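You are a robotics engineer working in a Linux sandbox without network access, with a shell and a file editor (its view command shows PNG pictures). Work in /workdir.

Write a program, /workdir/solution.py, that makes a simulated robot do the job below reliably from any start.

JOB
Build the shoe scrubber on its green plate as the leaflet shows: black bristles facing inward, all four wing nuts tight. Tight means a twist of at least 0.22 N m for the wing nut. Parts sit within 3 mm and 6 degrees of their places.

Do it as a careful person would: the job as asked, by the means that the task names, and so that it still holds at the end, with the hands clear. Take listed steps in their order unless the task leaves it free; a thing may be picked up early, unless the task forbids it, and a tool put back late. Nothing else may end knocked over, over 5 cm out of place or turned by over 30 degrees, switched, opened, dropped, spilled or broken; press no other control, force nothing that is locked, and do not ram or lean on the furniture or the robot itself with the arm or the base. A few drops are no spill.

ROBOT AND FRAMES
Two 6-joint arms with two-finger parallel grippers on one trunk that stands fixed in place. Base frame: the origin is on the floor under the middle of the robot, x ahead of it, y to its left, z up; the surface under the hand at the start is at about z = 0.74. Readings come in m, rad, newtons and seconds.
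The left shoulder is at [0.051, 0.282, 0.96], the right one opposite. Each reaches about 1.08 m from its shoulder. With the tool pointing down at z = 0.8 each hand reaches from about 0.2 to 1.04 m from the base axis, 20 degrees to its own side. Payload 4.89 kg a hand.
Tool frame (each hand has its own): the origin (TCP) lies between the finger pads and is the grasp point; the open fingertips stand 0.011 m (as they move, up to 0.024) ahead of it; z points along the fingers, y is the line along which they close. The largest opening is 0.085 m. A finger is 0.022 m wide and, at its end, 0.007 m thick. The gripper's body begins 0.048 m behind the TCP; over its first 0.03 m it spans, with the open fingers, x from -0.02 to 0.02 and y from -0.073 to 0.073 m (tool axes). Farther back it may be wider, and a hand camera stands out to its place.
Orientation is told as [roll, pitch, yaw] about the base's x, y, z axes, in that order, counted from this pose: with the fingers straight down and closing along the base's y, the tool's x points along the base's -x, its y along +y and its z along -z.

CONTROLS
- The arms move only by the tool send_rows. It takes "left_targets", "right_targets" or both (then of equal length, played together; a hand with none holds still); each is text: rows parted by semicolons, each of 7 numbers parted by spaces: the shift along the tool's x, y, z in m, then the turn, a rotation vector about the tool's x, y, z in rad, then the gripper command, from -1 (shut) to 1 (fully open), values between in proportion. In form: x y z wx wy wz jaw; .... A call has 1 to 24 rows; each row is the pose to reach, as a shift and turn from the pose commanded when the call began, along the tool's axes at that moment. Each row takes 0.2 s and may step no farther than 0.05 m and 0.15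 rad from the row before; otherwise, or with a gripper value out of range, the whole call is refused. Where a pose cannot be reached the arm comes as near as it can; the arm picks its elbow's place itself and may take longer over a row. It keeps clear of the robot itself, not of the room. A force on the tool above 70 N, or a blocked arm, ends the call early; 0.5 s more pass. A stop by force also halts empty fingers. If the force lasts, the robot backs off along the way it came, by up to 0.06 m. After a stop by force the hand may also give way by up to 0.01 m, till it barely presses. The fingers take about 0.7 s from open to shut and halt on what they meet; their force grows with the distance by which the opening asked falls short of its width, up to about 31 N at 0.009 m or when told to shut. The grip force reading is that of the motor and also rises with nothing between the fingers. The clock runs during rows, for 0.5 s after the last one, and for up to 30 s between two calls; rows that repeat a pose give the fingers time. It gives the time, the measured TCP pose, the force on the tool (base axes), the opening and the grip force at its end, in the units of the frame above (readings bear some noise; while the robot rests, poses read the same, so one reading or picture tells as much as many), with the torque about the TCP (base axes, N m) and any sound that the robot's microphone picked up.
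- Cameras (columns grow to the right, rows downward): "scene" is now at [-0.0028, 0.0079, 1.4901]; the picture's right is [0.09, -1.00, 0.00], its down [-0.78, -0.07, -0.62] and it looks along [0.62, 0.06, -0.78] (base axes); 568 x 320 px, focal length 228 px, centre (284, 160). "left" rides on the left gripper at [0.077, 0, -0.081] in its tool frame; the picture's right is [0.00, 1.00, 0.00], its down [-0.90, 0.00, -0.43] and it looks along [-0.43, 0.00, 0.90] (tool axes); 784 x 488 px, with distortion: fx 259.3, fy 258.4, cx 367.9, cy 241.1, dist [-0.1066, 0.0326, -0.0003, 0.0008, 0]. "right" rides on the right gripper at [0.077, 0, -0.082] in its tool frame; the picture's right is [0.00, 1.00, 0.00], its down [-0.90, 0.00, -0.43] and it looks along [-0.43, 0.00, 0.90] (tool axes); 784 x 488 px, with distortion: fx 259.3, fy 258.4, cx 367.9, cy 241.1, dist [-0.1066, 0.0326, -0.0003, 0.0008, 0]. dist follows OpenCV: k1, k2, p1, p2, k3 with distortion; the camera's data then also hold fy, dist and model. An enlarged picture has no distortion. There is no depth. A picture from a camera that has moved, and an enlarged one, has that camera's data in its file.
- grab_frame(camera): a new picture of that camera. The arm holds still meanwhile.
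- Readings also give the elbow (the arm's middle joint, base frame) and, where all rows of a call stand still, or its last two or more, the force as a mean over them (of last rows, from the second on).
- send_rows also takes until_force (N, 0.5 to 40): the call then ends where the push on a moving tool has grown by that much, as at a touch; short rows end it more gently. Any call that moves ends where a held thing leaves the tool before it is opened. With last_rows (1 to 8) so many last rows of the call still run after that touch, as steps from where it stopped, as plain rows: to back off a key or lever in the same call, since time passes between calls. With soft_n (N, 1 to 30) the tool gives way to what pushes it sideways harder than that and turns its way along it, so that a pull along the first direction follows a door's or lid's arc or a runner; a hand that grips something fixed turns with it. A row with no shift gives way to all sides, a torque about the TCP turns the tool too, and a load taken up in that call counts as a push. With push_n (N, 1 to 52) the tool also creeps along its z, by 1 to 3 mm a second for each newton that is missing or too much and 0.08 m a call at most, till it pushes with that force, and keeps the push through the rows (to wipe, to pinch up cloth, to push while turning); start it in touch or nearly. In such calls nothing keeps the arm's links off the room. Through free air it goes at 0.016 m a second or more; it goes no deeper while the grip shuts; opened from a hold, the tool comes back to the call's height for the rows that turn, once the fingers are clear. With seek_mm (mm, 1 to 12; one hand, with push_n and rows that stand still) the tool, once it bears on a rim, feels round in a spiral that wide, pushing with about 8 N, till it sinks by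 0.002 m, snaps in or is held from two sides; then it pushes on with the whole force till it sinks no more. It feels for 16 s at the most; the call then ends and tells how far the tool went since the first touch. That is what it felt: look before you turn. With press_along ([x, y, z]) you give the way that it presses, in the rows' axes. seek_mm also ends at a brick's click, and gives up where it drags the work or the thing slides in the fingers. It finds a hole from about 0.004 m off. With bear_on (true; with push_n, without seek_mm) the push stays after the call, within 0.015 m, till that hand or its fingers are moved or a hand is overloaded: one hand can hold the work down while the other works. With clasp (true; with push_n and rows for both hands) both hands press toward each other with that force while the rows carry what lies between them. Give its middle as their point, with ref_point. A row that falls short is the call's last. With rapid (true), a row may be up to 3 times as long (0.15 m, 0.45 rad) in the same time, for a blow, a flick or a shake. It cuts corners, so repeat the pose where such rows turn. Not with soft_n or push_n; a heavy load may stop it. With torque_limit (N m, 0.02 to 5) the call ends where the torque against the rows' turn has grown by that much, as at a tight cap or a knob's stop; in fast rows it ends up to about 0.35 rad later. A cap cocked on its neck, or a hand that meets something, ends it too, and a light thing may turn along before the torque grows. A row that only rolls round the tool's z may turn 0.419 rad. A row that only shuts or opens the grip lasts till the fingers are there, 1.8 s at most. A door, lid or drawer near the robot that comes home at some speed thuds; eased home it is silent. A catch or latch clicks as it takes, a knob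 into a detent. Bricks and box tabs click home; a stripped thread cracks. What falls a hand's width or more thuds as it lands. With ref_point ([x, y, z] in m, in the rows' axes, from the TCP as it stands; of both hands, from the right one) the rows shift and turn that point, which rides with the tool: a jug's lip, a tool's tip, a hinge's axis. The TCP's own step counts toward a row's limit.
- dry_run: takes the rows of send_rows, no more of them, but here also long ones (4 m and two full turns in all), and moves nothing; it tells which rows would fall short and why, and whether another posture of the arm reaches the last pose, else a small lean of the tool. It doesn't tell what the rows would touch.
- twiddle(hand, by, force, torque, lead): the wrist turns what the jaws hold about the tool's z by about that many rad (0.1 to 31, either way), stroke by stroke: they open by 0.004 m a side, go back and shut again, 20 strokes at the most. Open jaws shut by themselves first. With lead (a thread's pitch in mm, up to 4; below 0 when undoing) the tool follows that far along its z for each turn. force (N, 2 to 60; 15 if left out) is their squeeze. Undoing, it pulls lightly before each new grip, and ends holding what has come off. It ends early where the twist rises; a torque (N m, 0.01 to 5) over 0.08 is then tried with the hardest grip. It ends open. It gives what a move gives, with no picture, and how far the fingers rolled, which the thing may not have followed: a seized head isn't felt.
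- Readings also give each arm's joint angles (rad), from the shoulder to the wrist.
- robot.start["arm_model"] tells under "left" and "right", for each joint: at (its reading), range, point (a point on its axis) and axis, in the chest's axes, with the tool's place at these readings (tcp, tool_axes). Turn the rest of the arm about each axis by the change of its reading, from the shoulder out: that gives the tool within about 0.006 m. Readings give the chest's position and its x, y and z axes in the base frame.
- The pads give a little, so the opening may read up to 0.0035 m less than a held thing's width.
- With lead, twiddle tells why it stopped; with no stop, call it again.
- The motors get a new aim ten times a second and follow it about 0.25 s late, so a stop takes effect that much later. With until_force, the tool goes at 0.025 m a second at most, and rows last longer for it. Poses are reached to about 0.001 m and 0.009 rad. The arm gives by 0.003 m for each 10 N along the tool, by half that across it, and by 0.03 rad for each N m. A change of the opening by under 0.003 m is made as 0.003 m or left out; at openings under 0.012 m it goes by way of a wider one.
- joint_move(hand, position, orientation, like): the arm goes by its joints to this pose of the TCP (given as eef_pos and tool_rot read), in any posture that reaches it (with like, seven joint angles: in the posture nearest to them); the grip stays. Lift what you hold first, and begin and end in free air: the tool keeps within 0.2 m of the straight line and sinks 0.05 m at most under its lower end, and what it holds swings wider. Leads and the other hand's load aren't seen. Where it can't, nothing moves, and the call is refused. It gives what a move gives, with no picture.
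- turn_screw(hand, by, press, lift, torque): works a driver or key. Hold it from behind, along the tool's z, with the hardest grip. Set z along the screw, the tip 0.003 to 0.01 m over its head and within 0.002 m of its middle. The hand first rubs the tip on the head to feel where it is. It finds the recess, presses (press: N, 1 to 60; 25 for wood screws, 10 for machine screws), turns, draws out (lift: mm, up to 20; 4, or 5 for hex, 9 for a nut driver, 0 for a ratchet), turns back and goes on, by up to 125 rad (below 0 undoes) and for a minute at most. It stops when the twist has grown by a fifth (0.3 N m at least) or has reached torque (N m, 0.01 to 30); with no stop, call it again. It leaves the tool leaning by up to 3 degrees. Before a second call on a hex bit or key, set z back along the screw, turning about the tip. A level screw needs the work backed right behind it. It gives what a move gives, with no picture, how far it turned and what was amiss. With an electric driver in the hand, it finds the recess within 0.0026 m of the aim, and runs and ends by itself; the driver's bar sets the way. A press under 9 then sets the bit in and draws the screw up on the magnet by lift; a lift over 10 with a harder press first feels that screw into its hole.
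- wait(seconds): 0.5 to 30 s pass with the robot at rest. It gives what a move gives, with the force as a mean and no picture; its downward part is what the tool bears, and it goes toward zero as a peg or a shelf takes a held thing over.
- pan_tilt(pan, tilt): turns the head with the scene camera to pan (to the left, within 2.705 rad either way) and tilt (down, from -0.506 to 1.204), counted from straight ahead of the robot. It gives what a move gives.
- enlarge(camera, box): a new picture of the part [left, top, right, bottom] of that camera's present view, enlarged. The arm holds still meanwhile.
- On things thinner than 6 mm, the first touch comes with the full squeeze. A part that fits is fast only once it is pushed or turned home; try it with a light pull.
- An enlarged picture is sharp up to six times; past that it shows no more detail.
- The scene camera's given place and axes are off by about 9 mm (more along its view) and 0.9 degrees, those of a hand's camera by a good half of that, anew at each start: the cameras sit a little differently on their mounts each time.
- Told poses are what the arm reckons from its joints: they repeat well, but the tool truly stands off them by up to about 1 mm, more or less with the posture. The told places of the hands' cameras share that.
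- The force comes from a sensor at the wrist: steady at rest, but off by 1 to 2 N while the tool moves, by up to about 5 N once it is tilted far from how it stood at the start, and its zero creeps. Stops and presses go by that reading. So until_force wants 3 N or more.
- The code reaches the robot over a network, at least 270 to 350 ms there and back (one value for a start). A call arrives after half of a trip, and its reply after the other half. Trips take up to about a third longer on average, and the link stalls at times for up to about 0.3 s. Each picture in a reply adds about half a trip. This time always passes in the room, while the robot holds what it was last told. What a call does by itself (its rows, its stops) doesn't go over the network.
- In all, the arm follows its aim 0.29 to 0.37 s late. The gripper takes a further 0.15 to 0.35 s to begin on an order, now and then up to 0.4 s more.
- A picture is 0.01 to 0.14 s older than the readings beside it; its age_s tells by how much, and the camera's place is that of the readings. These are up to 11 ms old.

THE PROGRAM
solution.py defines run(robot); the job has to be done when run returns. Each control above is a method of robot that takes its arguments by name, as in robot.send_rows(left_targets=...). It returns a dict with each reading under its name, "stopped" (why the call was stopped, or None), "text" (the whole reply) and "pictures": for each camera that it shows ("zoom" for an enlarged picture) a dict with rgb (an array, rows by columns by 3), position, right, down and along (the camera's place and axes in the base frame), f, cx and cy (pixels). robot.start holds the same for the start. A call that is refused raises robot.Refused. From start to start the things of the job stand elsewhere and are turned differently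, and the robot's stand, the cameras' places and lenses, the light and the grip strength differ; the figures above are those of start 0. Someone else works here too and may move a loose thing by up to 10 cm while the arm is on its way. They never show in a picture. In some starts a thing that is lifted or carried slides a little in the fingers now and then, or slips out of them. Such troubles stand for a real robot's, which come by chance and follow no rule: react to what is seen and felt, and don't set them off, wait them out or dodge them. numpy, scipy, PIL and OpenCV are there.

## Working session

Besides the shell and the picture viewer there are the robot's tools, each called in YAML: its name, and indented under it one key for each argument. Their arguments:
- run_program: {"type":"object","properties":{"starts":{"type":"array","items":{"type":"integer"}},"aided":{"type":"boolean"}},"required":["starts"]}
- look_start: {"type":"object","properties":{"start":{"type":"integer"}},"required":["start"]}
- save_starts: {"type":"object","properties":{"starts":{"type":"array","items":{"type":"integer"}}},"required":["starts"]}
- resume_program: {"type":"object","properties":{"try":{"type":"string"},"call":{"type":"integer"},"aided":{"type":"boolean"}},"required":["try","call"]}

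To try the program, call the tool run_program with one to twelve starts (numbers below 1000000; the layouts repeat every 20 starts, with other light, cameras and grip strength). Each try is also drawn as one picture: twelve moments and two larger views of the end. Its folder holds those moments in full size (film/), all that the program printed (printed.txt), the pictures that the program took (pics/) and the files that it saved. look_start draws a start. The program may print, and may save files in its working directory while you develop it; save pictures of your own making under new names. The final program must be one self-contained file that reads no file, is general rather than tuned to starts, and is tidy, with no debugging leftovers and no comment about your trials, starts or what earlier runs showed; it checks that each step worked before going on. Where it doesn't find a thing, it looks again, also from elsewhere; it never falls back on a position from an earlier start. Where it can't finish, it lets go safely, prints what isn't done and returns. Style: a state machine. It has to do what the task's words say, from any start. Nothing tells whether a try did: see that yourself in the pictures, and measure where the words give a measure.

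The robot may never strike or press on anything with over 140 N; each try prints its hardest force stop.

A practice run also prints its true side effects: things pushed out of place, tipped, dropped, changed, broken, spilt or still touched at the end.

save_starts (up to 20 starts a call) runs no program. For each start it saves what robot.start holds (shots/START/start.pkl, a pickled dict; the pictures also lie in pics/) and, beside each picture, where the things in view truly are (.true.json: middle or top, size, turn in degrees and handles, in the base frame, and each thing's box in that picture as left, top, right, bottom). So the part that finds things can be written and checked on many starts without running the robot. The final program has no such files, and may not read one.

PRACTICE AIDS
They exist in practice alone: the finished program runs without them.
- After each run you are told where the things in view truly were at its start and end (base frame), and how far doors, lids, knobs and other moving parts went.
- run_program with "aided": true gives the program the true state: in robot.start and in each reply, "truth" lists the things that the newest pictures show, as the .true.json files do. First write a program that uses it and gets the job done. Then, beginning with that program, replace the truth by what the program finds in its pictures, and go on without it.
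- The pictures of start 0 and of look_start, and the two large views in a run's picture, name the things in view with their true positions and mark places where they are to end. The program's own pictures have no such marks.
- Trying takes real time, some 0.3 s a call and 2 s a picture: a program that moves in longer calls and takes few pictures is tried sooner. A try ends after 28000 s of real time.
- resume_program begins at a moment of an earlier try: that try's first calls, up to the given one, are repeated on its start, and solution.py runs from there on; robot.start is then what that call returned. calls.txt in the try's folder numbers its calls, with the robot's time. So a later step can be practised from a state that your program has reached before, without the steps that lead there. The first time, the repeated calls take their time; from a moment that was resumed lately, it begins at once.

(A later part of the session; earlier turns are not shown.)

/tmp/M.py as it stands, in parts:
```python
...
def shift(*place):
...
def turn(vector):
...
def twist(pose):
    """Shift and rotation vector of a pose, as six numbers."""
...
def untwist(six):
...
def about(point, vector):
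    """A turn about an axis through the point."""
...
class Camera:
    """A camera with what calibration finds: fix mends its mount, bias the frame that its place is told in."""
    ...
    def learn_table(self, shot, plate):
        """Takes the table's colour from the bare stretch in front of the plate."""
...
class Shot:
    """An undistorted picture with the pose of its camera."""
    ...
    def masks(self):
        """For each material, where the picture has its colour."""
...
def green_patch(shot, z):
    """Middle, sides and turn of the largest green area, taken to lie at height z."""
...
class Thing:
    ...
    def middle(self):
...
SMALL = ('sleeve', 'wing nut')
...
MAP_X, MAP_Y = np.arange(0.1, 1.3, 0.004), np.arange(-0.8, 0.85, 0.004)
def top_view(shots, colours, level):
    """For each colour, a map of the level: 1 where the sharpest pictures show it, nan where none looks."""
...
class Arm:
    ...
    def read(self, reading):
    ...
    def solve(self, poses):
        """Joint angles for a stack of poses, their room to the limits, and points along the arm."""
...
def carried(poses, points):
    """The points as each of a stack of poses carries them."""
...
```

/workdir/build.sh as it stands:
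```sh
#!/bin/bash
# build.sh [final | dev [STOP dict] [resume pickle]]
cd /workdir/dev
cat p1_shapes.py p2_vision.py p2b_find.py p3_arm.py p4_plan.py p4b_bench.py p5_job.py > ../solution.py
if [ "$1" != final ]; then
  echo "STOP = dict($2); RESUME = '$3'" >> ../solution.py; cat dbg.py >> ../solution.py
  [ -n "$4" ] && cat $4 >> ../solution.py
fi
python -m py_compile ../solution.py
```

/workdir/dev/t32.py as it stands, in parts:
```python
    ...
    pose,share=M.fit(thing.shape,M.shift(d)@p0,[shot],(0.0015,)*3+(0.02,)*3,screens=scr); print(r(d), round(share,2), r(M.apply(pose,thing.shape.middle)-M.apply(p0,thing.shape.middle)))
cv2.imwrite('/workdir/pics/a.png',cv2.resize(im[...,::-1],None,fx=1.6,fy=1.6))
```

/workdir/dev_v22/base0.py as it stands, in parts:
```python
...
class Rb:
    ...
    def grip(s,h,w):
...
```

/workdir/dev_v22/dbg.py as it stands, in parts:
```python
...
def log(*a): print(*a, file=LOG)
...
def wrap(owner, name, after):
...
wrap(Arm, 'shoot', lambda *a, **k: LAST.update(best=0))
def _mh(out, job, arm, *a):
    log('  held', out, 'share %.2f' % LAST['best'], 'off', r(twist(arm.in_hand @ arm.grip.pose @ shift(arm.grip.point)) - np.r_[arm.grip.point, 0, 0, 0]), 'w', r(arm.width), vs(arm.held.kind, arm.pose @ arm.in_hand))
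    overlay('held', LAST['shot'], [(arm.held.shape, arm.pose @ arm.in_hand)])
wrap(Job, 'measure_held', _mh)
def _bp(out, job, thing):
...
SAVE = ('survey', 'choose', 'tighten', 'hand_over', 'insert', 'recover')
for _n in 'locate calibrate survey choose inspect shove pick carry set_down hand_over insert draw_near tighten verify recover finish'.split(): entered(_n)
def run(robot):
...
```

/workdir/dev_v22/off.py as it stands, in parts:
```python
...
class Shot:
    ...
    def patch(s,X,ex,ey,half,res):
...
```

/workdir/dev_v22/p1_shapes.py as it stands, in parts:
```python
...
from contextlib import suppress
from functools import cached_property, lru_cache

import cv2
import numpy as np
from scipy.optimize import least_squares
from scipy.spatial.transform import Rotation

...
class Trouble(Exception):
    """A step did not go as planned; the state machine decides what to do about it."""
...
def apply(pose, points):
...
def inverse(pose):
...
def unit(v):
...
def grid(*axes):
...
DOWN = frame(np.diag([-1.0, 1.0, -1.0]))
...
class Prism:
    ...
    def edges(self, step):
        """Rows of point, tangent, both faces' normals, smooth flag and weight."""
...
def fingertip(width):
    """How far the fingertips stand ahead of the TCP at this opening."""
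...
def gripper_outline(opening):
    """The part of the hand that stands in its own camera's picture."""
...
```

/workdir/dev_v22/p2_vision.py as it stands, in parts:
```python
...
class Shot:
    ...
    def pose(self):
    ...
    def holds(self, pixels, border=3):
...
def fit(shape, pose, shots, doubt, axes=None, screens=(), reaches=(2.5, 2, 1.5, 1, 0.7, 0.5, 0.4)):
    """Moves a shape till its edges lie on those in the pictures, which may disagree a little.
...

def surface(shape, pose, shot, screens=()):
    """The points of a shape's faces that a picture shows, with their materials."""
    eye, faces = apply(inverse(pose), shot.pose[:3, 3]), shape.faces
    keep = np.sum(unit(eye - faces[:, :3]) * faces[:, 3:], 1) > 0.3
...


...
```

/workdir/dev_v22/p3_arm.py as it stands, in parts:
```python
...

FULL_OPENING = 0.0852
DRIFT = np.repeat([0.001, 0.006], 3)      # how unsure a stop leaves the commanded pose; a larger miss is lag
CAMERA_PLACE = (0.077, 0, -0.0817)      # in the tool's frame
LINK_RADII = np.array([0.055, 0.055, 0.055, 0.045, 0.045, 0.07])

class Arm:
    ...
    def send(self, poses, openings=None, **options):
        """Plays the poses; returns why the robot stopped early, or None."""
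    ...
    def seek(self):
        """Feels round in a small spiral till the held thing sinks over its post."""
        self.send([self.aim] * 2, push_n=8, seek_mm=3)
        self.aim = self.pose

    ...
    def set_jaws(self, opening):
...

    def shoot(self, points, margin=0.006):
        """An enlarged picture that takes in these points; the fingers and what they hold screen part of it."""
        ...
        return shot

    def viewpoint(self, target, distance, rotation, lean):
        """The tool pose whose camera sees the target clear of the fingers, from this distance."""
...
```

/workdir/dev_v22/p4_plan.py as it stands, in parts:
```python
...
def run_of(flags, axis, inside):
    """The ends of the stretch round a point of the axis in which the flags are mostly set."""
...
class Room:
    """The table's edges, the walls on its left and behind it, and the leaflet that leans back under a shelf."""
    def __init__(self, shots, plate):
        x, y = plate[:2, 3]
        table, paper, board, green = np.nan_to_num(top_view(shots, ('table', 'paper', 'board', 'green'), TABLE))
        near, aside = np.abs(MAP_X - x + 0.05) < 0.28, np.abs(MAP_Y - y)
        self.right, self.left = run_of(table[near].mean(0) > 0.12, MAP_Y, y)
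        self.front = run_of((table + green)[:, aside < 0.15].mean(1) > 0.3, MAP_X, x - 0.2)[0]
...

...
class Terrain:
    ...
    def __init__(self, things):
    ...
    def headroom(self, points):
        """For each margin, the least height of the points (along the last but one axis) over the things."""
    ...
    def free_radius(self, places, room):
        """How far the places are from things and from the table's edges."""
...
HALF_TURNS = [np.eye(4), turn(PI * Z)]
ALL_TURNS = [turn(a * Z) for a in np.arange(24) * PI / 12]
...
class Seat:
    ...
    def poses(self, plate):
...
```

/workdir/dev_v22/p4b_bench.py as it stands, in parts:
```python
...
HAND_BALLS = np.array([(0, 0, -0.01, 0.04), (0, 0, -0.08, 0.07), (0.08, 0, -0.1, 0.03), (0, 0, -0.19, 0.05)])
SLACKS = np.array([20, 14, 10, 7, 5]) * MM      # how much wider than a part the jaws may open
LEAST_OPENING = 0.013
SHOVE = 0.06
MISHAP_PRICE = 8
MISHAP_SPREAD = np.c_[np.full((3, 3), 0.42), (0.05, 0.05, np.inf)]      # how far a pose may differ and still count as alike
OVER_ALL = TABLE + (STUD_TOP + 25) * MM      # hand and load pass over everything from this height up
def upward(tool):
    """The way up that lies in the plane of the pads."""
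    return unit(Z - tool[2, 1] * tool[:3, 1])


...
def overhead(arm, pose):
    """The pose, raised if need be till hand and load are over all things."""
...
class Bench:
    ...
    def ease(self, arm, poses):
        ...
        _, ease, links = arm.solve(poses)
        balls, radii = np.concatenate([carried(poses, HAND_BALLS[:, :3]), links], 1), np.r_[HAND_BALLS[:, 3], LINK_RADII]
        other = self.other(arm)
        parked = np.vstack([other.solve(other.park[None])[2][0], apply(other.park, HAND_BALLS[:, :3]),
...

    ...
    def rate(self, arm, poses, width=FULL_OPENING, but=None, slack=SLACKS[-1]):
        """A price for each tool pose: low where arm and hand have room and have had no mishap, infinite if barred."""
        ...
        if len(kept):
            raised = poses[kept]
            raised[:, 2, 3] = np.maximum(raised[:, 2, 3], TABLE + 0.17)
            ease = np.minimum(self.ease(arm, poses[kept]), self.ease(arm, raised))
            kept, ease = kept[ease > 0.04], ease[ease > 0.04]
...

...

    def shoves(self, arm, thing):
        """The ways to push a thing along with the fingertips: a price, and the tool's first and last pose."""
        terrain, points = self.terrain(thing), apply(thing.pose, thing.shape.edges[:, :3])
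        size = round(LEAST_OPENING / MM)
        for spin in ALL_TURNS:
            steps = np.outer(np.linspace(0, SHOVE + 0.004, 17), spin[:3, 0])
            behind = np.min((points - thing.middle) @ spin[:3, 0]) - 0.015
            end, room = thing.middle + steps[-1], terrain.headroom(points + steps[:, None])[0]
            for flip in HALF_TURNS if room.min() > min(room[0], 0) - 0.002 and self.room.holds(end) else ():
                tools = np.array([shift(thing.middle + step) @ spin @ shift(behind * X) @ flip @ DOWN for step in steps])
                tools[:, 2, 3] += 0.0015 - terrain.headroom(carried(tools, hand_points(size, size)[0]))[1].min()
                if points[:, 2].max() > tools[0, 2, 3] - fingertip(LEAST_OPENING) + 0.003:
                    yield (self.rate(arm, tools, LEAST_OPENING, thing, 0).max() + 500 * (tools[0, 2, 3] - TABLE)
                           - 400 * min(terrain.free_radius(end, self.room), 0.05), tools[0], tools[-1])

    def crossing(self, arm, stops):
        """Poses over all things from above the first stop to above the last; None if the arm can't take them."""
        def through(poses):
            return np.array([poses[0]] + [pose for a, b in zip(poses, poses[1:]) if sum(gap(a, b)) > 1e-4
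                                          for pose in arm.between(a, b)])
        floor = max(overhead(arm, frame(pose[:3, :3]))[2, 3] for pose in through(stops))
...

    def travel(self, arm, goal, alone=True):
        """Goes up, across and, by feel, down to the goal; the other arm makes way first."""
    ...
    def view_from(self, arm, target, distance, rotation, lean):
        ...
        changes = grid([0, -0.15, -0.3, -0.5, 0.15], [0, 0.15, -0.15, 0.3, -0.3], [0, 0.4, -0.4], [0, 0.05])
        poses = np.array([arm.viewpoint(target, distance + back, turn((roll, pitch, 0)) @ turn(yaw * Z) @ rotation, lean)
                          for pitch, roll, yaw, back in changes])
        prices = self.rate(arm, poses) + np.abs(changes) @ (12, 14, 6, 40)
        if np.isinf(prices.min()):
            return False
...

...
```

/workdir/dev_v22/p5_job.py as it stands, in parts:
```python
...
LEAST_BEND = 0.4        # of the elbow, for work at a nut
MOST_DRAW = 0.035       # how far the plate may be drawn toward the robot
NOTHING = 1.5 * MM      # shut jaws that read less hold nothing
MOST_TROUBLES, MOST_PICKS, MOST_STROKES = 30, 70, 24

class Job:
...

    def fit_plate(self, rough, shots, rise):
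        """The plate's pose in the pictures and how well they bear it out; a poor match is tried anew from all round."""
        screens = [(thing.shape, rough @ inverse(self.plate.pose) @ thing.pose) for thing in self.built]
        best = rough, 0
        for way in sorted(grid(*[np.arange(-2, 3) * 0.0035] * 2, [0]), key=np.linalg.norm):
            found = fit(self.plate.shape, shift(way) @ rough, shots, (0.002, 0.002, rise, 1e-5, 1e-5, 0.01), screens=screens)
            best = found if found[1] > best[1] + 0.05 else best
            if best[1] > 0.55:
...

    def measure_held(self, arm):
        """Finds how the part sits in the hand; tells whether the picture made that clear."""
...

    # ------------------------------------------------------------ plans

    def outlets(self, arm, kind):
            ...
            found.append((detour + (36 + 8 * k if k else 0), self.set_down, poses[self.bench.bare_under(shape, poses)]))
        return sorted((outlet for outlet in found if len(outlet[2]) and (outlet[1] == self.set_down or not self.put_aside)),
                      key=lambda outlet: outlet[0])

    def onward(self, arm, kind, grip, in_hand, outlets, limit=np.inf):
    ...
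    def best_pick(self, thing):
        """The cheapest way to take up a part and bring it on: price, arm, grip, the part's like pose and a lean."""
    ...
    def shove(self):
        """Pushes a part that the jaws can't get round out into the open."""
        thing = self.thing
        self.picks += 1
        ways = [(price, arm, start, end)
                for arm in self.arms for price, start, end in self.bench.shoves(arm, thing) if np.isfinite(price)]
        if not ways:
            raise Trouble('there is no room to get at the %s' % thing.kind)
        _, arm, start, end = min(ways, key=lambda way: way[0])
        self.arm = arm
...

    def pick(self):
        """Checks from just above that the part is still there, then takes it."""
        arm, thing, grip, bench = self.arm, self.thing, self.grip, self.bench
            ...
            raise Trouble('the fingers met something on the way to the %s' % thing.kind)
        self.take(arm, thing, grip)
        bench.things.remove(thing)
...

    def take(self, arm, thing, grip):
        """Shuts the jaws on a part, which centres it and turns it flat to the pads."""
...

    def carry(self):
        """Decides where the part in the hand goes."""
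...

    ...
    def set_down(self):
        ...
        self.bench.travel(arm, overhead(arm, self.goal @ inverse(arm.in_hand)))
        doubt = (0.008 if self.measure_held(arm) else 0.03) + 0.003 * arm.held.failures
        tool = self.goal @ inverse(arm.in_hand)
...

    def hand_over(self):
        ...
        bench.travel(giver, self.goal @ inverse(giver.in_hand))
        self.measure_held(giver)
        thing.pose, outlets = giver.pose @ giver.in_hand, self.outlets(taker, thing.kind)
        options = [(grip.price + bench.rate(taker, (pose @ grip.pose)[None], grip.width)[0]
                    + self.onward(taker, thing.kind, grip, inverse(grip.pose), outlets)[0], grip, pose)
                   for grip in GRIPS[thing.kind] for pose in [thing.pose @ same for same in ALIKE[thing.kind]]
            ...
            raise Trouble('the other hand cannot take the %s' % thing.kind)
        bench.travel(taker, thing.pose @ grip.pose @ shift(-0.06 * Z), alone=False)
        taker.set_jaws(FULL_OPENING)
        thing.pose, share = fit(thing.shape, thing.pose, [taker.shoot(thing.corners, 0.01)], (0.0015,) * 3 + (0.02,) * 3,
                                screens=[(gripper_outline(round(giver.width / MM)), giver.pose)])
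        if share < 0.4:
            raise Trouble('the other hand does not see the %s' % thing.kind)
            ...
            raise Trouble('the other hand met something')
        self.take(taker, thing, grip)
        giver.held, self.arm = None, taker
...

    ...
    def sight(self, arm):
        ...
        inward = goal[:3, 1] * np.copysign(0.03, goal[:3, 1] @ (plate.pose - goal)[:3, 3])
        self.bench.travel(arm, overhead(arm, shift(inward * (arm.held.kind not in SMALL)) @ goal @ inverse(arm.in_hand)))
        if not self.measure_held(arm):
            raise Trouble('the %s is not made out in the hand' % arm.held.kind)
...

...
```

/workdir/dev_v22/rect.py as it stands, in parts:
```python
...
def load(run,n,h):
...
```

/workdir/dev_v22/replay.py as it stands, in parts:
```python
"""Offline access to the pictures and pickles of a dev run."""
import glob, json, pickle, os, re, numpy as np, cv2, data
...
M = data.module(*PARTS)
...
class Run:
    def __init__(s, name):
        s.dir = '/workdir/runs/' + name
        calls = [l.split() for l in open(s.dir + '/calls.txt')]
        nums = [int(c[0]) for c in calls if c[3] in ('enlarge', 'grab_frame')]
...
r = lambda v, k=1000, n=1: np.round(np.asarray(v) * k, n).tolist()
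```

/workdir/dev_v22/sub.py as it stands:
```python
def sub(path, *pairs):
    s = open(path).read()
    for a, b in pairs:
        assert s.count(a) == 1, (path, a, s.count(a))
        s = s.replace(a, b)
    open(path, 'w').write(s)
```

```bash
cd /workdir/dev; cat > t33.py <<'E'
from replay import *
import sys
TABLE,MM=M.TABLE,M.MM
class Rob: start={'pictures':{'scene':None}}
src=open('p4_plan.py').read()
ims=[]
for d in sorted(glob.glob('/workdir/runs/02[0-36]_start*')):
    fs=[f for f in sorted(glob.glob(d+'/pics/*scene.png')) if not os.path.basename(f).startswith('000')]
    calls=[l.split() for l in open(d+'/calls.txt')]
    for f in fs[:1]+fs[1:2]:
        p=json.load(open(f[:-3]+'json')); p['rgb']=cv2.imread(f)[...,::-1]
        cam=M.Camera(Rob,'scene'); s=M.Shot(p,cam); patch=M.green_patch(s,TABLE+0.01)
        plate=M.shift(*patch[0],TABLE); cam.learn_table(s,plate)
        room=M.Room.__new__(M.Room); ok='ok'
        try: room.__init__([s],plate)
        except M.Trouble: ok='BAD'; ims.append(np.vstack([p['rgb'][...,::-1], np.repeat(s.masks['table'][...,None]*255,3,2), np.repeat(s.masks['paper'][...,None]*255,3,2)]))
        print(d[14:], os.path.basename(f), ok, r(patch[1],1000,0), {k:r(v,1000,0) for k,v in vars(room).items()})
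if ims: cv2.imwrite('/workdir/pics/a.png',np.hstack(ims[:3]))
E
python t33.py | awk '{k=$1; if (k!=p || $3=="BAD") print; p=k}' | cut -c1-170
```

```text
020_start14 005_scene.png ok [235.0, 210.0] {'right': -606.0, 'left': 626.0, 'front': 170.0, 'back': 986.0, 'foot': 758.0, 'leaflet': [-194.0, 250.0]}
020_start19 005_scene.png ok [226.0, 198.0] {'right': -510.0, 'left': 726.0, 'front': 266.0, 'back': 1082.0, 'foot': 862.0, 'leaflet': [-102.0, 346.0]}
020_start23 005_scene.png ok [206.0, 228.0] {'right': -554.0, 'left': 650.0, 'front': 230.0, 'back': 1038.0, 'foot': 814.0, 'leaflet': [-122.0, 314.0]}
020_start24 005_scene.png ok [216.0, 244.0] {'right': -514.0, 'left': 714.0, 'front': 386.0, 'back': 1206.0, 'foot': 978.0, 'leaflet': [-190.0, 326.0]}
020_start27 005_scene.png ok [218.0, 239.0] {'right': -538.0, 'left': 678.0, 'front': 374.0, 'back': 1182.0, 'foot': 974.0, 'leaflet': [-130.0, 318.0]}
020_start28 005_scene.png ok [218.0, 240.0] {'right': -610.0, 'left': 614.0, 'front': 298.0, 'back': 1118.0, 'foot': 902.0, 'leaflet': [-206.0, 242.0]}
020_start33 005_scene.png ok [212.0, 235.0] {'right': -446.0, 'left': 758.0, 'front': 266.0, 'back': 1058.0, 'foot': 854.0, 'leaflet': [-54.0, 386.0]}
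020_start38 005_scene.png ok [217.0, 242.0] {'right': -678.0, 'left': 558.0, 'front': 178.0, 'back': 978.0, 'foot': 770.0, 'leaflet': [-282.0, 162.0]}
020_start40 005_scene.png ok [210.0, 238.0] {'right': -510.0, 'left': 718.0, 'front': 222.0, 'back': 1034.0, 'foot': 814.0, 'leaflet': [-94.0, 346.0]}
022_start19 005_scene.png ok [224.0, 198.0] {'right': -510.0, 'left': 730.0, 'front': 262.0, 'back': 1078.0, 'foot': 858.0, 'leaflet': [-98.0, 342.0]}
022_start27 005_scene.png ok [218.0, 238.0] {'right': -538.0, 'left': 678.0, 'front': 378.0, 'back': 1182.0, 'foot': 974.0, 'leaflet': [-126.0, 318.0]}
022_start33 005_scene.png ok [212.0, 236.0] {'right': -446.0, 'left': 758.0, 'front': 266.0, 'back': 1058.0, 'foot': 854.0, 'leaflet': [-54.0, 386.0]}
022_start40 005_scene.png ok [210.0, 237.0] {'right': -510.0, 'left': 718.0, 'front': 222.0, 'back': 1034.0, 'foot': 814.0, 'leaflet': [-94.0, 346.0]}
023_start42 005_scene.png ok [237.0, 208.0] {'right': -558.0, 'left': 674.0, 'front': 334.0, 'back': 1158.0, 'foot': 938.0, 'leaflet': [-138.0, 322.0]}
023_start45 005_scene.png ok [233.0, 199.0] {'right': -650.0, 'left': 558.0, 'front': 342.0, 'back': 1146.0, 'foot': 954.0, 'leaflet': [-262.0, 186.0]}
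023_start46 005_scene.png ok [235.0, 211.0] {'right': -594.0, 'left': 626.0, 'front': 182.0, 'back': 990.0, 'foot': 770.0, 'leaflet': [-278.0, 166.0]}
023_start47 005_scene.png ok [222.0, 242.0] {'right': -578.0, 'left': 650.0, 'front': 374.0, 'back': 1186.0, 'foot': 970.0, 'leaflet': [-158.0, 286.0]}
023_start49 005_scene.png ok [203.0, 228.0] {'right': -546.0, 'left': 650.0, 'front': 322.0, 'back': 1106.0, 'foot': 906.0, 'leaflet': [-138.0, 306.0]}
023_start50 005_scene.png ok [198.0, 231.0] {'right': -554.0, 'left': 630.0, 'front': 254.0, 'back': 1014.0, 'foot': 818.0, 'leaflet': [-178.0, 242.0]}
023_start52 005_scene.png ok [201.0, 234.0] {'right': -570.0, 'left': 642.0, 'front': 282.0, 'back': 1078.0, 'foot': 886.0, 'leaflet': [-178.0, 262.0]}
023_start58 005_scene.png ok [203.0, 228.0] {'right': -642.0, 'left': 550.0, 'front': 214.0, 'back': 974.0, 'foot': 778.0, 'leaflet': [-262.0, 170.0]}
026_start60 005_scene.png ok [233.0, 212.0] {'right': -502.0, 'left': 734.0, 'front': 238.0, 'back': 1062.0, 'foot': 838.0, 'leaflet': [-98.0, 342.0]}
026_start61 005_scene.png ok [238.0, 202.0] {'right': -610.0, 'left': 626.0, 'front': 206.0, 'back': 1022.0, 'foot': 798.0, 'leaflet': [-210.0, 226.0]}
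026_start63 005_scene.png ok [221.0, 241.0] {'right': -570.0, 'left': 674.0, 'front': 214.0, 'back': 1034.0, 'foot': 810.0, 'leaflet': [-134.0, 306.0]}
026_start64 005_scene.png ok [210.0, 230.0] {'right': -470.0, 'left': 738.0, 'front': 350.0, 'back': 1130.0, 'foot': 918.0, 'leaflet': [-150.0, 346.0]}
026_start67 005_scene.png ok [205.0, 230.0] {'right': -550.0, 'left': 658.0, 'front': 366.0, 'back': 1166.0, 'foot': 946.0, 'leaflet': [-130.0, 314.0]}
026_start68 005_scene.png ok [211.0, 236.0] {'right': -614.0, 'left': 622.0, 'front': 274.0, 'back': 1102.0, 'foot': 874.0, 'leaflet': [-198.0, 254.0]}
026_start71 005_scene.png ok [232.0, 213.0] {'right': -630.0, 'left': 606.0, 'front': 330.0, 'back': 1154.0, 'foot': 938.0, 'leaflet': [-226.0, 222.0]}
026_start73 005_scene.png BAD [208.0, 234.0] {'right': 14.0, 'left': 778.0, 'front': 294.0, 'back': 1118.0, 'foot': 906.0, 'leaflet': [-62.0, 390.0]}
026_start74 005_scene.png ok [246.0, 224.0] {'right': -610.0, 'left': 638.0, 'front': 190.0, 'back': 1022.0, 'foot': 782.0, 'leaflet': [-190.0, 258.0]}
```

View /workdir/pics/a.png

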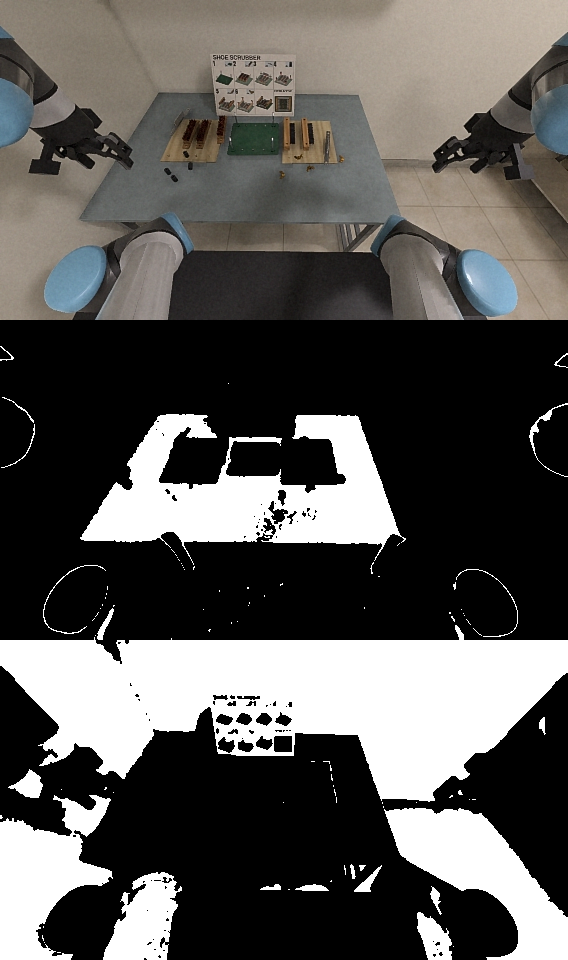

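```bash
cd /workdir/dev; cat > e40.py <<'E'
from sub import sub
sub('p4_plan.py',
 ("table, paper, board, green = np.nan_to_num(top_view(shots, ('table', 'paper', 'board', 'green'), TABLE))",
  "table, paper, green = np.nan_to_num(top_view(shots, ('table', 'paper', 'green'), TABLE))"),
 ("run_of(table[near].mean(0) > 0.12, MAP_Y, y)", "run_of((table[near].mean(0) > 0.12) | (aside < 0.45), MAP_Y, y)"))
sub('p3_arm.py',
 ("self.send([self.aim] * 2, push_n=8, seek_mm=3)", "self.send([self.aim] * 2, push_n=8, seek_mm=3, press_along=(-self.aim[2, :3]).tolist())"))
sub('p2_vision.py',
 ("def surface(shape, pose, shot, screens=()):",
  '''def fit_widely(shape, rough, shots, doubt, screens, ways):
    """Fits a shape as above; a poor match is tried anew from the rough pose shifted by each of the ways."""
    best = rough, 0
    for way in sorted(ways, key=np.linalg.norm):
        found = fit(shape, shift(way) @ rough, shots, doubt, screens=screens)
        best = found if found[1] > best[1] + 0.05 else best
        if best[1] > 0.55:
            break
    return best


def surface(shape, pose, shot, screens=()):'''))
s = open('p4b_bench.py').read()
a, b = s.index('    def shoves('), s.index('    def crossing(')
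s = s[:a] + '''    def shoves(self, arm, thing):
        """The ways to push a thing with the fingertips, as low as they can go: a price, the first and last pose."""
        terrain, points = self.terrain(thing), apply(thing.pose, thing.shape.edges[:, :3])
        for spin, flip in product(ALL_TURNS, HALF_TURNS):
            steps = np.outer(np.linspace(0, SHOVE, 17), spin[:3, 0])
            end, room = thing.middle + steps[-1], terrain.headroom(points + steps[:, None])[0]
            if room.min() < min(room[0], 0) - 0.002 or not self.room.holds(end):
                continue
            gain = (20 * np.mean(terrain.headroom(points[:, None] + steps[-1])[-1] > -0.002)
                    + 400 * min(terrain.free_radius(end, self.room), 0.05))
            for tip in np.arange(max(points[:, 2].min(), TABLE) + 0.0015, points[:, 2].max() - 0.003, 0.002):
                behind = np.min((points[points[:, 2] > tip - 0.002] - thing.middle) @ spin[:3, 0]) - 0.015
                first = shift(*thing.middle[:2], tip + fingertip(LEAST_OPENING)) @ spin @ shift(behind * X)
                tools = np.array([shift(step) @ first @ flip @ DOWN for step in steps])
                price = self.rate(arm, tools, LEAST_OPENING, thing, 0).max()
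                if np.isfinite(price):
                    yield price + 500 * (tip - TABLE) - gain, tools[0], tools[-1]
                    break

''' + s[b:]
open('p4b_bench.py', 'w').write(s)
sub('p4b_bench.py', ("SHOVE = 0.06\n", "SHOVE = 0.064\n"),
 ('''    """The way up that lies in the plane of the pads."""
    return unit(Z - tool[2, 1] * tool[:3, 1])''', '''    """The way up that lies in the plane of the pads, for a tool pose or a stack of them."""
    return unit(Z - tool[..., 2:3, 1] * tool[..., :3, 1])'''),
 ('''            raised = poses[kept]
''', '''            raised = poses[kept]
            raised[:, :3, 3] += 0.05 * upward(raised)
'''))
sub('p1_shapes.py', ("from functools import cached_property, lru_cache\n", "from functools import cached_property, lru_cache\nfrom itertools import product\n"))
s = open('p5_job.py').read()
a, b = s.index('    def fit_plate('), s.index('    def measure_held(')
s = s[:a] + '''    def fit_plate(self, rough, shots, rise):
        """The plate's pose in the pictures, and how well they bear it out."""
        screens = [(thing.shape, rough @ inverse(self.plate.pose) @ thing.pose) for thing in self.built]
        return fit_widely(self.plate.shape, rough, shots, (0.002, 0.002, rise, 1e-5, 1e-5, 0.01), screens,
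                          grid(*[np.arange(-2, 3) * 0.0035] * 2, [0]))

''' + s[b:]
open('p5_job.py', 'w').write(s)
sub('p5_job.py',
 ('''        thing = self.thing
        self.picks += 1
        ways = [(price, arm, start, end)
                for arm in self.arms for price, start, end in self.bench.shoves(arm, thing) if np.isfinite(price)]
        if not ways:
            raise Trouble('there is no room to get at the %s' % thing.kind)
''', '''        thing = self.thing
        self.picks += 1
        ways = [(price, arm, start, end) for arm in self.arms for price, start, end in self.bench.shoves(arm, thing)]
        if not ways or self.spent:
            return self.make_room
'''),
 ('''    def pick(self):
''', '''    def make_room(self):
        """Turns to the loose part that stands nearest in the way, so as to put it aside."""
        points = cKDTree(apply(self.thing.pose, self.thing.shape.edges[:, :3]))
        gaps = {thing: points.query(apply(thing.pose, thing.shape.edges[:, :3]))[0].min()
                for thing in self.loose if thing is not self.thing}
        if self.put_aside or self.spent or min(gaps.values(), default=np.inf) > 0.06:
            raise Trouble('there is no room to get at the %s' % self.thing.kind)
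        self.thing = min(gaps, key=lambda thing: gaps[thing] + 0.02 * thing.failures)
        self.put_aside = True
        return self.inspect

    def pick(self):
'''),
 ('''        options = [(grip.price + bench.rate(taker, (pose @ grip.pose)[None], grip.width)[0]
''', '''        approach = np.array([shift(-0.06 * Z), np.eye(4)])
        options = [(grip.price + bench.rate(taker, pose @ grip.pose @ approach, grip.width).max()
'''),
 ("thing.pose @ grip.pose @ shift(-0.06 * Z), alone=False)", "thing.pose @ grip.pose @ approach[0], alone=False)"),
 ('''        thing.pose, share = fit(thing.shape, thing.pose, [taker.shoot(thing.corners, 0.01)], (0.0015,) * 3 + (0.02,) * 3,
                                screens=[(gripper_outline(round(giver.width / MM)), giver.pose)])
''', '''        thing.pose, share = fit_widely(
            thing.shape, thing.pose, [taker.shoot(thing.corners, 0.01)], (0.0015,) * 3 + (0.02,) * 3,
            [(gripper_outline(round(giver.width / MM)), giver.pose)], grid(*[(-0.003, 0, 0.003)] * 3))
'''))
sub('p1_shapes.py', ("from scipy.spatial.transform", "from scipy.spatial import cKDTree\nfrom scipy.spatial.transform"))
sub('dbg.py', ("inspect shove pick", "inspect shove make_room pick"))
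E
python e40.py; cat > t34.py <<'E'
from replay import *
import sys, time
for name in sys.argv[1:]:
    R = Run(name); L = open(R.dir+'/log.txt').read()
    for m in re.finditer(r'TROUBLE there is no room to get at the (.*)\nrecover #(\d+)', L):
        job = R.job(int(m[2]), 'recover'); b = job.bench; thing = job.thing; t=time.time()
        ways = sorted([(round(p,1), a.name, r(e[:3,3]-s[:3,3],1000,0), r(s[2,3]-0.0245-M.TABLE)) for a in job.arms for p,s,e in b.shoves(a, thing)])
        print(name, m[2], thing.kind, r(thing.middle,1000,0), len(ways), ways[:2], '%.1fs' % (time.time()-t))
        job.put_aside=False
        try:
            job.make_room(); p=job.best_pick(job.thing); print('    neighbour', job.thing.kind, r(job.thing.middle,1000,0), round(p[0],1))
        except M.Trouble as e: print('   ', e)
E
python t34.py 026_start64 023_start50 023_start46
```

```text
026_start64 116 red brush [823.0, 346.0, 769.0] 1 [(np.float64(-0.5), 'left', [64.0, 0.0, 0.0], 14.9)] 2.6s
    neighbour red brush [786.0, 387.0, 769.0] inf
026_start64 180 red brush [822.0, 389.0, 770.0] 3 [(np.float64(-3.5), 'left', [64.0, 0.0, 0.0], 15.3), (np.float64(-3.2), 'left', [-64.0, 0.0, 0.0], 15.3)] 2.2s
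    neighbour red brush [823.0, 346.0, 769.0] inf
026_start64 207 red brush [823.0, 346.0, 770.0] 1 [(np.float64(-4.3), 'left', [64.0, 0.0, 0.0], 15.0)] 2.4s
    neighbour red brush [822.0, 389.0, 769.0] inf
026_start64 234 red brush [822.0, 389.0, 770.0] 3 [(np.float64(-3.5), 'left', [64.0, 0.0, 0.0], 15.2), (np.float64(-3.3), 'left', [-64.0, 0.0, 0.0], 15.2)] 1.7s
    neighbour scraper bar [818.0, 465.0, 765.0] 45.0
023_start50 877 wing nut [526.0, -152.0, 749.0] 4 [(np.float64(-18.3), 'right', [0.0, 64.0, 0.0], 10.5), (np.float64(-18.2), 'right', [0.0, 64.0, 0.0], 10.5)] 0.5s
    neighbour wing nut [499.0, -151.0, 747.0] inf
023_start50 906 wing nut [499.0, -150.0, 748.0] 0 [] 2.0s
    neighbour wing nut [527.0, -152.0, 747.0] inf
023_start50 935 wing nut [526.0, -152.0, 748.0] 4 [(np.float64(-18.4), 'right', [0.0, 64.0, 0.0], 11.8), (np.float64(-18.3), 'right', [0.0, 64.0, 0.0], 11.8)] 0.5s
    neighbour wing nut [499.0, -152.0, 748.0] inf
023_start50 964 wing nut [499.0, -150.0, 747.0] 0 [] 2.2s
    neighbour wing nut [526.0, -153.0, 748.0] inf
023_start50 993 wing nut [526.0, -152.0, 748.0] 8 [(np.float64(-18.2), 'right', [0.0, 64.0, 0.0], 9.5), (np.float64(-17.6), 'left', [0.0, 64.0, 0.0], 9.5)] 0.7s
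    neighbour wing nut [499.0, -151.0, 747.0] inf
023_start46 815 wing nut [464.0, -232.0, 757.0] 18 [(np.float64(-25.7), 'right', [-62.0, 17.0, 0.0], 10.4), (np.float64(-24.8), 'right', [-62.0, 17.0, 0.0], 10.4)] 2.2s
    there is no room to get at the wing nut
```

```bash
cd /workdir/dev; cat > t35.py <<'E'
from replay import *
job=Run('026_start67').job(400,'choose'); b=job.bench
for y in (-0.1,-0.05,0,0.05,0.1,0.15):
    out=[]
    for x in np.arange(0.85,0.91,0.005):
        tools=np.array([M.shift(x,y,z)@M.DOWN for z in (0.85,0.895,0.91,0.94)])
        out.append('%.2f'%max(a.solve(tools)[0][2,2] for a in job.arms))
    print(y,out)
print(np.arange(0.85,0.91,0.005))
import data
for s in range(20):
    f=glob.glob('/workdir/shots/%d/pics/*scene*.true.json'%s)
    if not f: continue
    T=json.load(open(f[0])); T=T if isinstance(T,list) else T.get('things',T)
    p=[t for t in T if 'plate' in t['name']][0]; q=[t for t in T if 'red' in t['name']]
    print(s, p.get('centre'), p.get('turn', p.get('yaw')), np.median([t['centre'][0] for t in q]), np.round(np.median([t['centre'][1] for t in q]),3))
E
python t35.py
```

```text
-0.1 ['0.71', '0.68', '0.64', '0.61', '0.57', '0.52', '0.48', '0.43', '0.37', '0.31', '0.22', '0.07', '0.00']
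-0.05 ['0.55', '0.51', '0.47', '0.42', '0.36', '0.29', '0.21', '0.00', '0.00', '0.00', '0.00', '0.00', '0.00']
0 ['0.30', '0.22', '0.07', '0.00', '0.00', '0.00', '0.00', '0.00', '0.00', '0.00', '0.00', '0.00', '0.00']
0.05 ['0.55', '0.51', '0.47', '0.42', '0.36', '0.29', '0.21', '0.00', '0.00', '0.00', '0.00', '0.00', '0.00']
0.1 ['0.71', '0.68', '0.64', '0.61', '0.57', '0.53', '0.48', '0.43', '0.37', '0.31', '0.22', '0.07', '0.00']
0.15 ['0.82', '0.79', '0.76', '0.73', '0.70', '0.66', '0.63', '0.59', '0.55', '0.51', '0.46', '0.40', '0.34']
[0.85  0.855 0.86  0.865 0.87  0.875 0.88  0.885 0.89  0.895 0.9   0.905
 0.91 ]
0 [0.612, 0.112, 0.789] -92.0 0.672 0.346
1 [0.61, 0.006, 0.789] -91.0 0.678 0.257
2 [0.691, 0.067, 0.789] 3.0 0.772 0.296
3 [0.636, 0.057, 0.789] -84.0 0.672 0.296
4 [0.696, 0.111, 0.789] -6.0 0.822 0.346
5 [0.735, -0.046, 0.789] -91.0 0.774 0.197
6 [0.57, 0.006, 0.789] -92.0 0.622 0.246
7 [0.797, 0.059, 0.789] -87.0 0.822 0.296
8 [0.658, 0.005, 0.789] -84.0 0.722 0.246
9 [0.731, 0.067, 0.789] -1.0 0.772 0.296
10 [0.698, 0.042, 0.789] -90.0 0.722 0.296
11 [0.757, -0.009, 0.789] -179.0 0.773 0.237
12 [0.687, 0.051, 0.789] -91.0 0.723 0.297
13 [0.702, 0.144, 0.789] -89.0 0.722 0.396
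14 [0.588, -0.001, 0.789] -92.0 0.622 0.246
15 [0.661, 0.002, 0.789] -86.0 0.725 0.25
16 [0.602, 0.053, 0.789] -93.0 0.626 0.301
17 [0.622, 0.155, 0.789] -90.0 0.672 0.396
18 [0.607, -0.046, 0.789] 165.0 0.622 0.196
19 [0.615, 0.111, 0.789] -173.0 0.722 0.345
```

```bash
cd /workdir/dev; sed -i 's/^MOST_DRAW = 0.035 /MOST_DRAW = 0.04  /' p5_job.py; cd ..; ./build.sh final; awk 'length>120 {print FILENAME": "FNR": "length}' dev/p[1-5]*.py; python -m pyflakes solution.py 2>&1 | head; python - <<'E'
import ast,re,collections
s=open('/workdir/solution.py').read()
t=ast.parse(s)
names=[]
for n in ast.walk(t):
    if isinstance(n,(ast.FunctionDef,ast.ClassDef)): names.append(n.name)
    if isinstance(n,ast.Name) and isinstance(n.ctx,ast.Store): names.append(n.id)
    if isinstance(n,ast.Attribute) and isinstance(n.ctx,ast.Store): names.append(n.attr)
print([n for n in set(names) if len(re.findall(r'\b'+n+r'\b',s))<2])
for f in ast.walk(t):
    if isinstance(f,ast.FunctionDef):
        st={n.id for n in ast.walk(f) if isinstance(n,ast.Name) and isinstance(n.ctx,ast.Store)}|{a.arg for a in f.args.args}
        ld={n.id for n in ast.walk(f) if isinstance(n,ast.Name) and isinstance(n.ctx,ast.Load)}
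        if st-ld-{'_'}: print(f.name, st-ld-{'_'})
E
```

```text
dev/p4b_bench.py: 10: 124
dev/p4b_bench.py: 56: 121
dev/p4b_bench.py: 155: 121
dev/p5_job.py: 94: 122
dev/p5_job.py: 98: 127
dev/p5_job.py: 123: 124
dev/p5_job.py: 421: 121
python3.13: No module named pyflakes
[]
measure_held {'self'}
take {'self'}
```

```bash
cd /workdir/dev; cat > e41.py <<'E'
from sub import sub
sub('p4b_bench.py',
 ("MISHAP_SPREAD = np.c_[np.full((3, 3), 0.42), (0.05, 0.05, np.inf)]      # how far a pose may differ and still count as alike",
  "MISHAP_SPREAD = np.c_[np.full((3, 3), 0.42), (0.05, 0.05, np.inf)]      # how far like poses may differ"),
 ("        balls, radii = np.concatenate([carried(poses, HAND_BALLS[:, :3]), links], 1), np.r_[HAND_BALLS[:, 3], LINK_RADII]\n",
  "        balls = np.concatenate([carried(poses, HAND_BALLS[:, :3]), links], 1)\n        radii = np.r_[HAND_BALLS[:, 3], LINK_RADII]\n"),
 ("""        poses = np.array([arm.viewpoint(target, distance + back, turn((roll, pitch, 0)) @ turn(yaw * Z) @ rotation, lean)
                          for pitch, roll, yaw, back in changes])
""", """        poses = np.array([
            arm.viewpoint(target, distance + back, turn((roll, pitch, 0)) @ turn(yaw * Z) @ rotation, lean)
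            for pitch, roll, yaw, back in changes])
"""))
s = open('p5_job.py').read()
a, b = s.index('    def measure_held('), s.index('    # ------------------------------------------------------------ plans')
s = s[:a] + s[b:]
a, b = s.index('    def take('), s.index('    def carry(')
take = s[a:b]; s = s[:a] + s[b:]
s = s.replace('self.take(arm, thing, grip)', 'arm.take(thing, grip)').replace('self.take(taker, thing, grip)', 'taker.take(thing, grip)')
s = s.replace('self.measure_held(arm)', 'arm.measure_held()').replace('self.measure_held(giver)', 'giver.measure_held()')
s = s.replace("NOTHING = 1.5 * MM      # shut jaws that read less hold nothing\n", "")
open('p5_job.py', 'w').write(s)
sub('p5_job.py',
 ("""        return sorted((outlet for outlet in found if len(outlet[2]) and (outlet[1] == self.set_down or not self.put_aside)),
                      key=lambda outlet: outlet[0])
""", """        found = [outlet for outlet in found if len(outlet[2]) and (outlet[1] == self.set_down or not self.put_aside)]
        return sorted(found, key=lambda outlet: outlet[0])
"""),
 ("""        self.bench.travel(arm, overhead(arm, shift(inward * (arm.held.kind not in SMALL)) @ goal @ inverse(arm.in_hand)))
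""", """        lookout = goal if arm.held.kind in SMALL else shift(inward) @ goal
        self.bench.travel(arm, overhead(arm, lookout @ inverse(arm.in_hand)))
"""))
sub('p4b_bench.py', ("SLACKS = np.array([20, 14, 10, 7, 5]) * MM      # how much wider than a part the jaws may open\n", ""))
sub('p3_arm.py',
 ("FULL_OPENING = 0.0852\n", "FULL_OPENING = 0.0852\nNOTHING = 1.5 * MM      # shut jaws that read less hold nothing\nSLACKS = np.array([20, 14, 10, 7, 5]) * MM      # how much wider than a part the jaws may open\n"),
 ("    def shoot(self, points, margin=0.006):", '''    def take(self, thing, grip):
        """Shuts the jaws on a part, which centres it and turns it flat to the pads."""
        self.set_jaws(0)
        if not max(grip.width - 0.005, 0.4 * grip.width) < self.width < grip.width + 0.003:
            self.set_jaws(grip.width + SLACKS[-2])
            raise Trouble('the jaws did not shut on the %s as they should' % thing.kind)
        off = apply(inverse(self.pose) @ thing.pose @ grip.pose, grip.point) - grip.point
        self.held, self.grip, self.in_hand = thing, grip, shift(off * (1, 0, 1)) @ inverse(grip.pose)

    def measure_held(self):
        """Finds how the part sits in the hand; tells whether the picture made that clear."""
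        if self.width < NOTHING:
            raise Trouble('the %s has slipped out of the jaws' % self.held.kind)
        shape, grip = self.held.shape, self.grip
        shot = self.shoot(apply(self.pose @ self.in_hand, shape.corners), 0.012)
        shot.screens.pop()
        axes = self.pose @ shift(grip.point)
        slid = twist(shift(-grip.point) @ self.in_hand @ grip.pose @ shift(grip.point))
        flat_to_pads = untwist(slid * (1, 0, 1, 0, 1, 0))
        pose = axes @ flat_to_pads @ shift(-grip.point) @ inverse(grip.pose)
        sway = (0.012, 0.1, 0.015)
        best, share = fit(shape, pose, [shot], (0.001, 0.0005, 0.004, *sway), axes)
        if share < 0.7:
            for down, along, swing in grid(np.arange(5) * 0.005, [0, 0.003, -0.003, 0.006, -0.006], [0, 0.12, -0.12]):
                start = shift(along * axes[:3, 0] - down * Z) @ about(axes[:3, 3], swing * axes[:3, 1]) @ pose
                found = fit(shape, start, [shot], (0.003, 0.0005, 0.004, *sway), axes)
                best, share = found if found[1] > share + 0.03 else (best, share)
        risen = (best @ inverse(pose) @ axes - axes)[2, 3]
        if risen > -0.002:      # it has not slid down, so its depth is better known from the pick
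            best = fit(shape, shift(-risen * Z) @ best, [shot], (0.001, 0.0005, 0.0003, *sway), axes)[0]
        if share > 0.45:
            self.in_hand = inverse(self.pose) @ best
        return share > 0.45

    def shoot(self, points, margin=0.006):'''))
sub('dbg.py', ("def _mh(out, job, arm, *a):", "def _mh(out, arm):"), ("wrap(Job, 'measure_held', _mh)", "wrap(Arm, 'measure_held', _mh)"))
E
python e41.py; cd ..; ./build.sh dev "recover=40"; awk 'length>120 {print FILENAME": "FNR": "length}' dev/p[1-5]*.py
```

```text
(no output)
```

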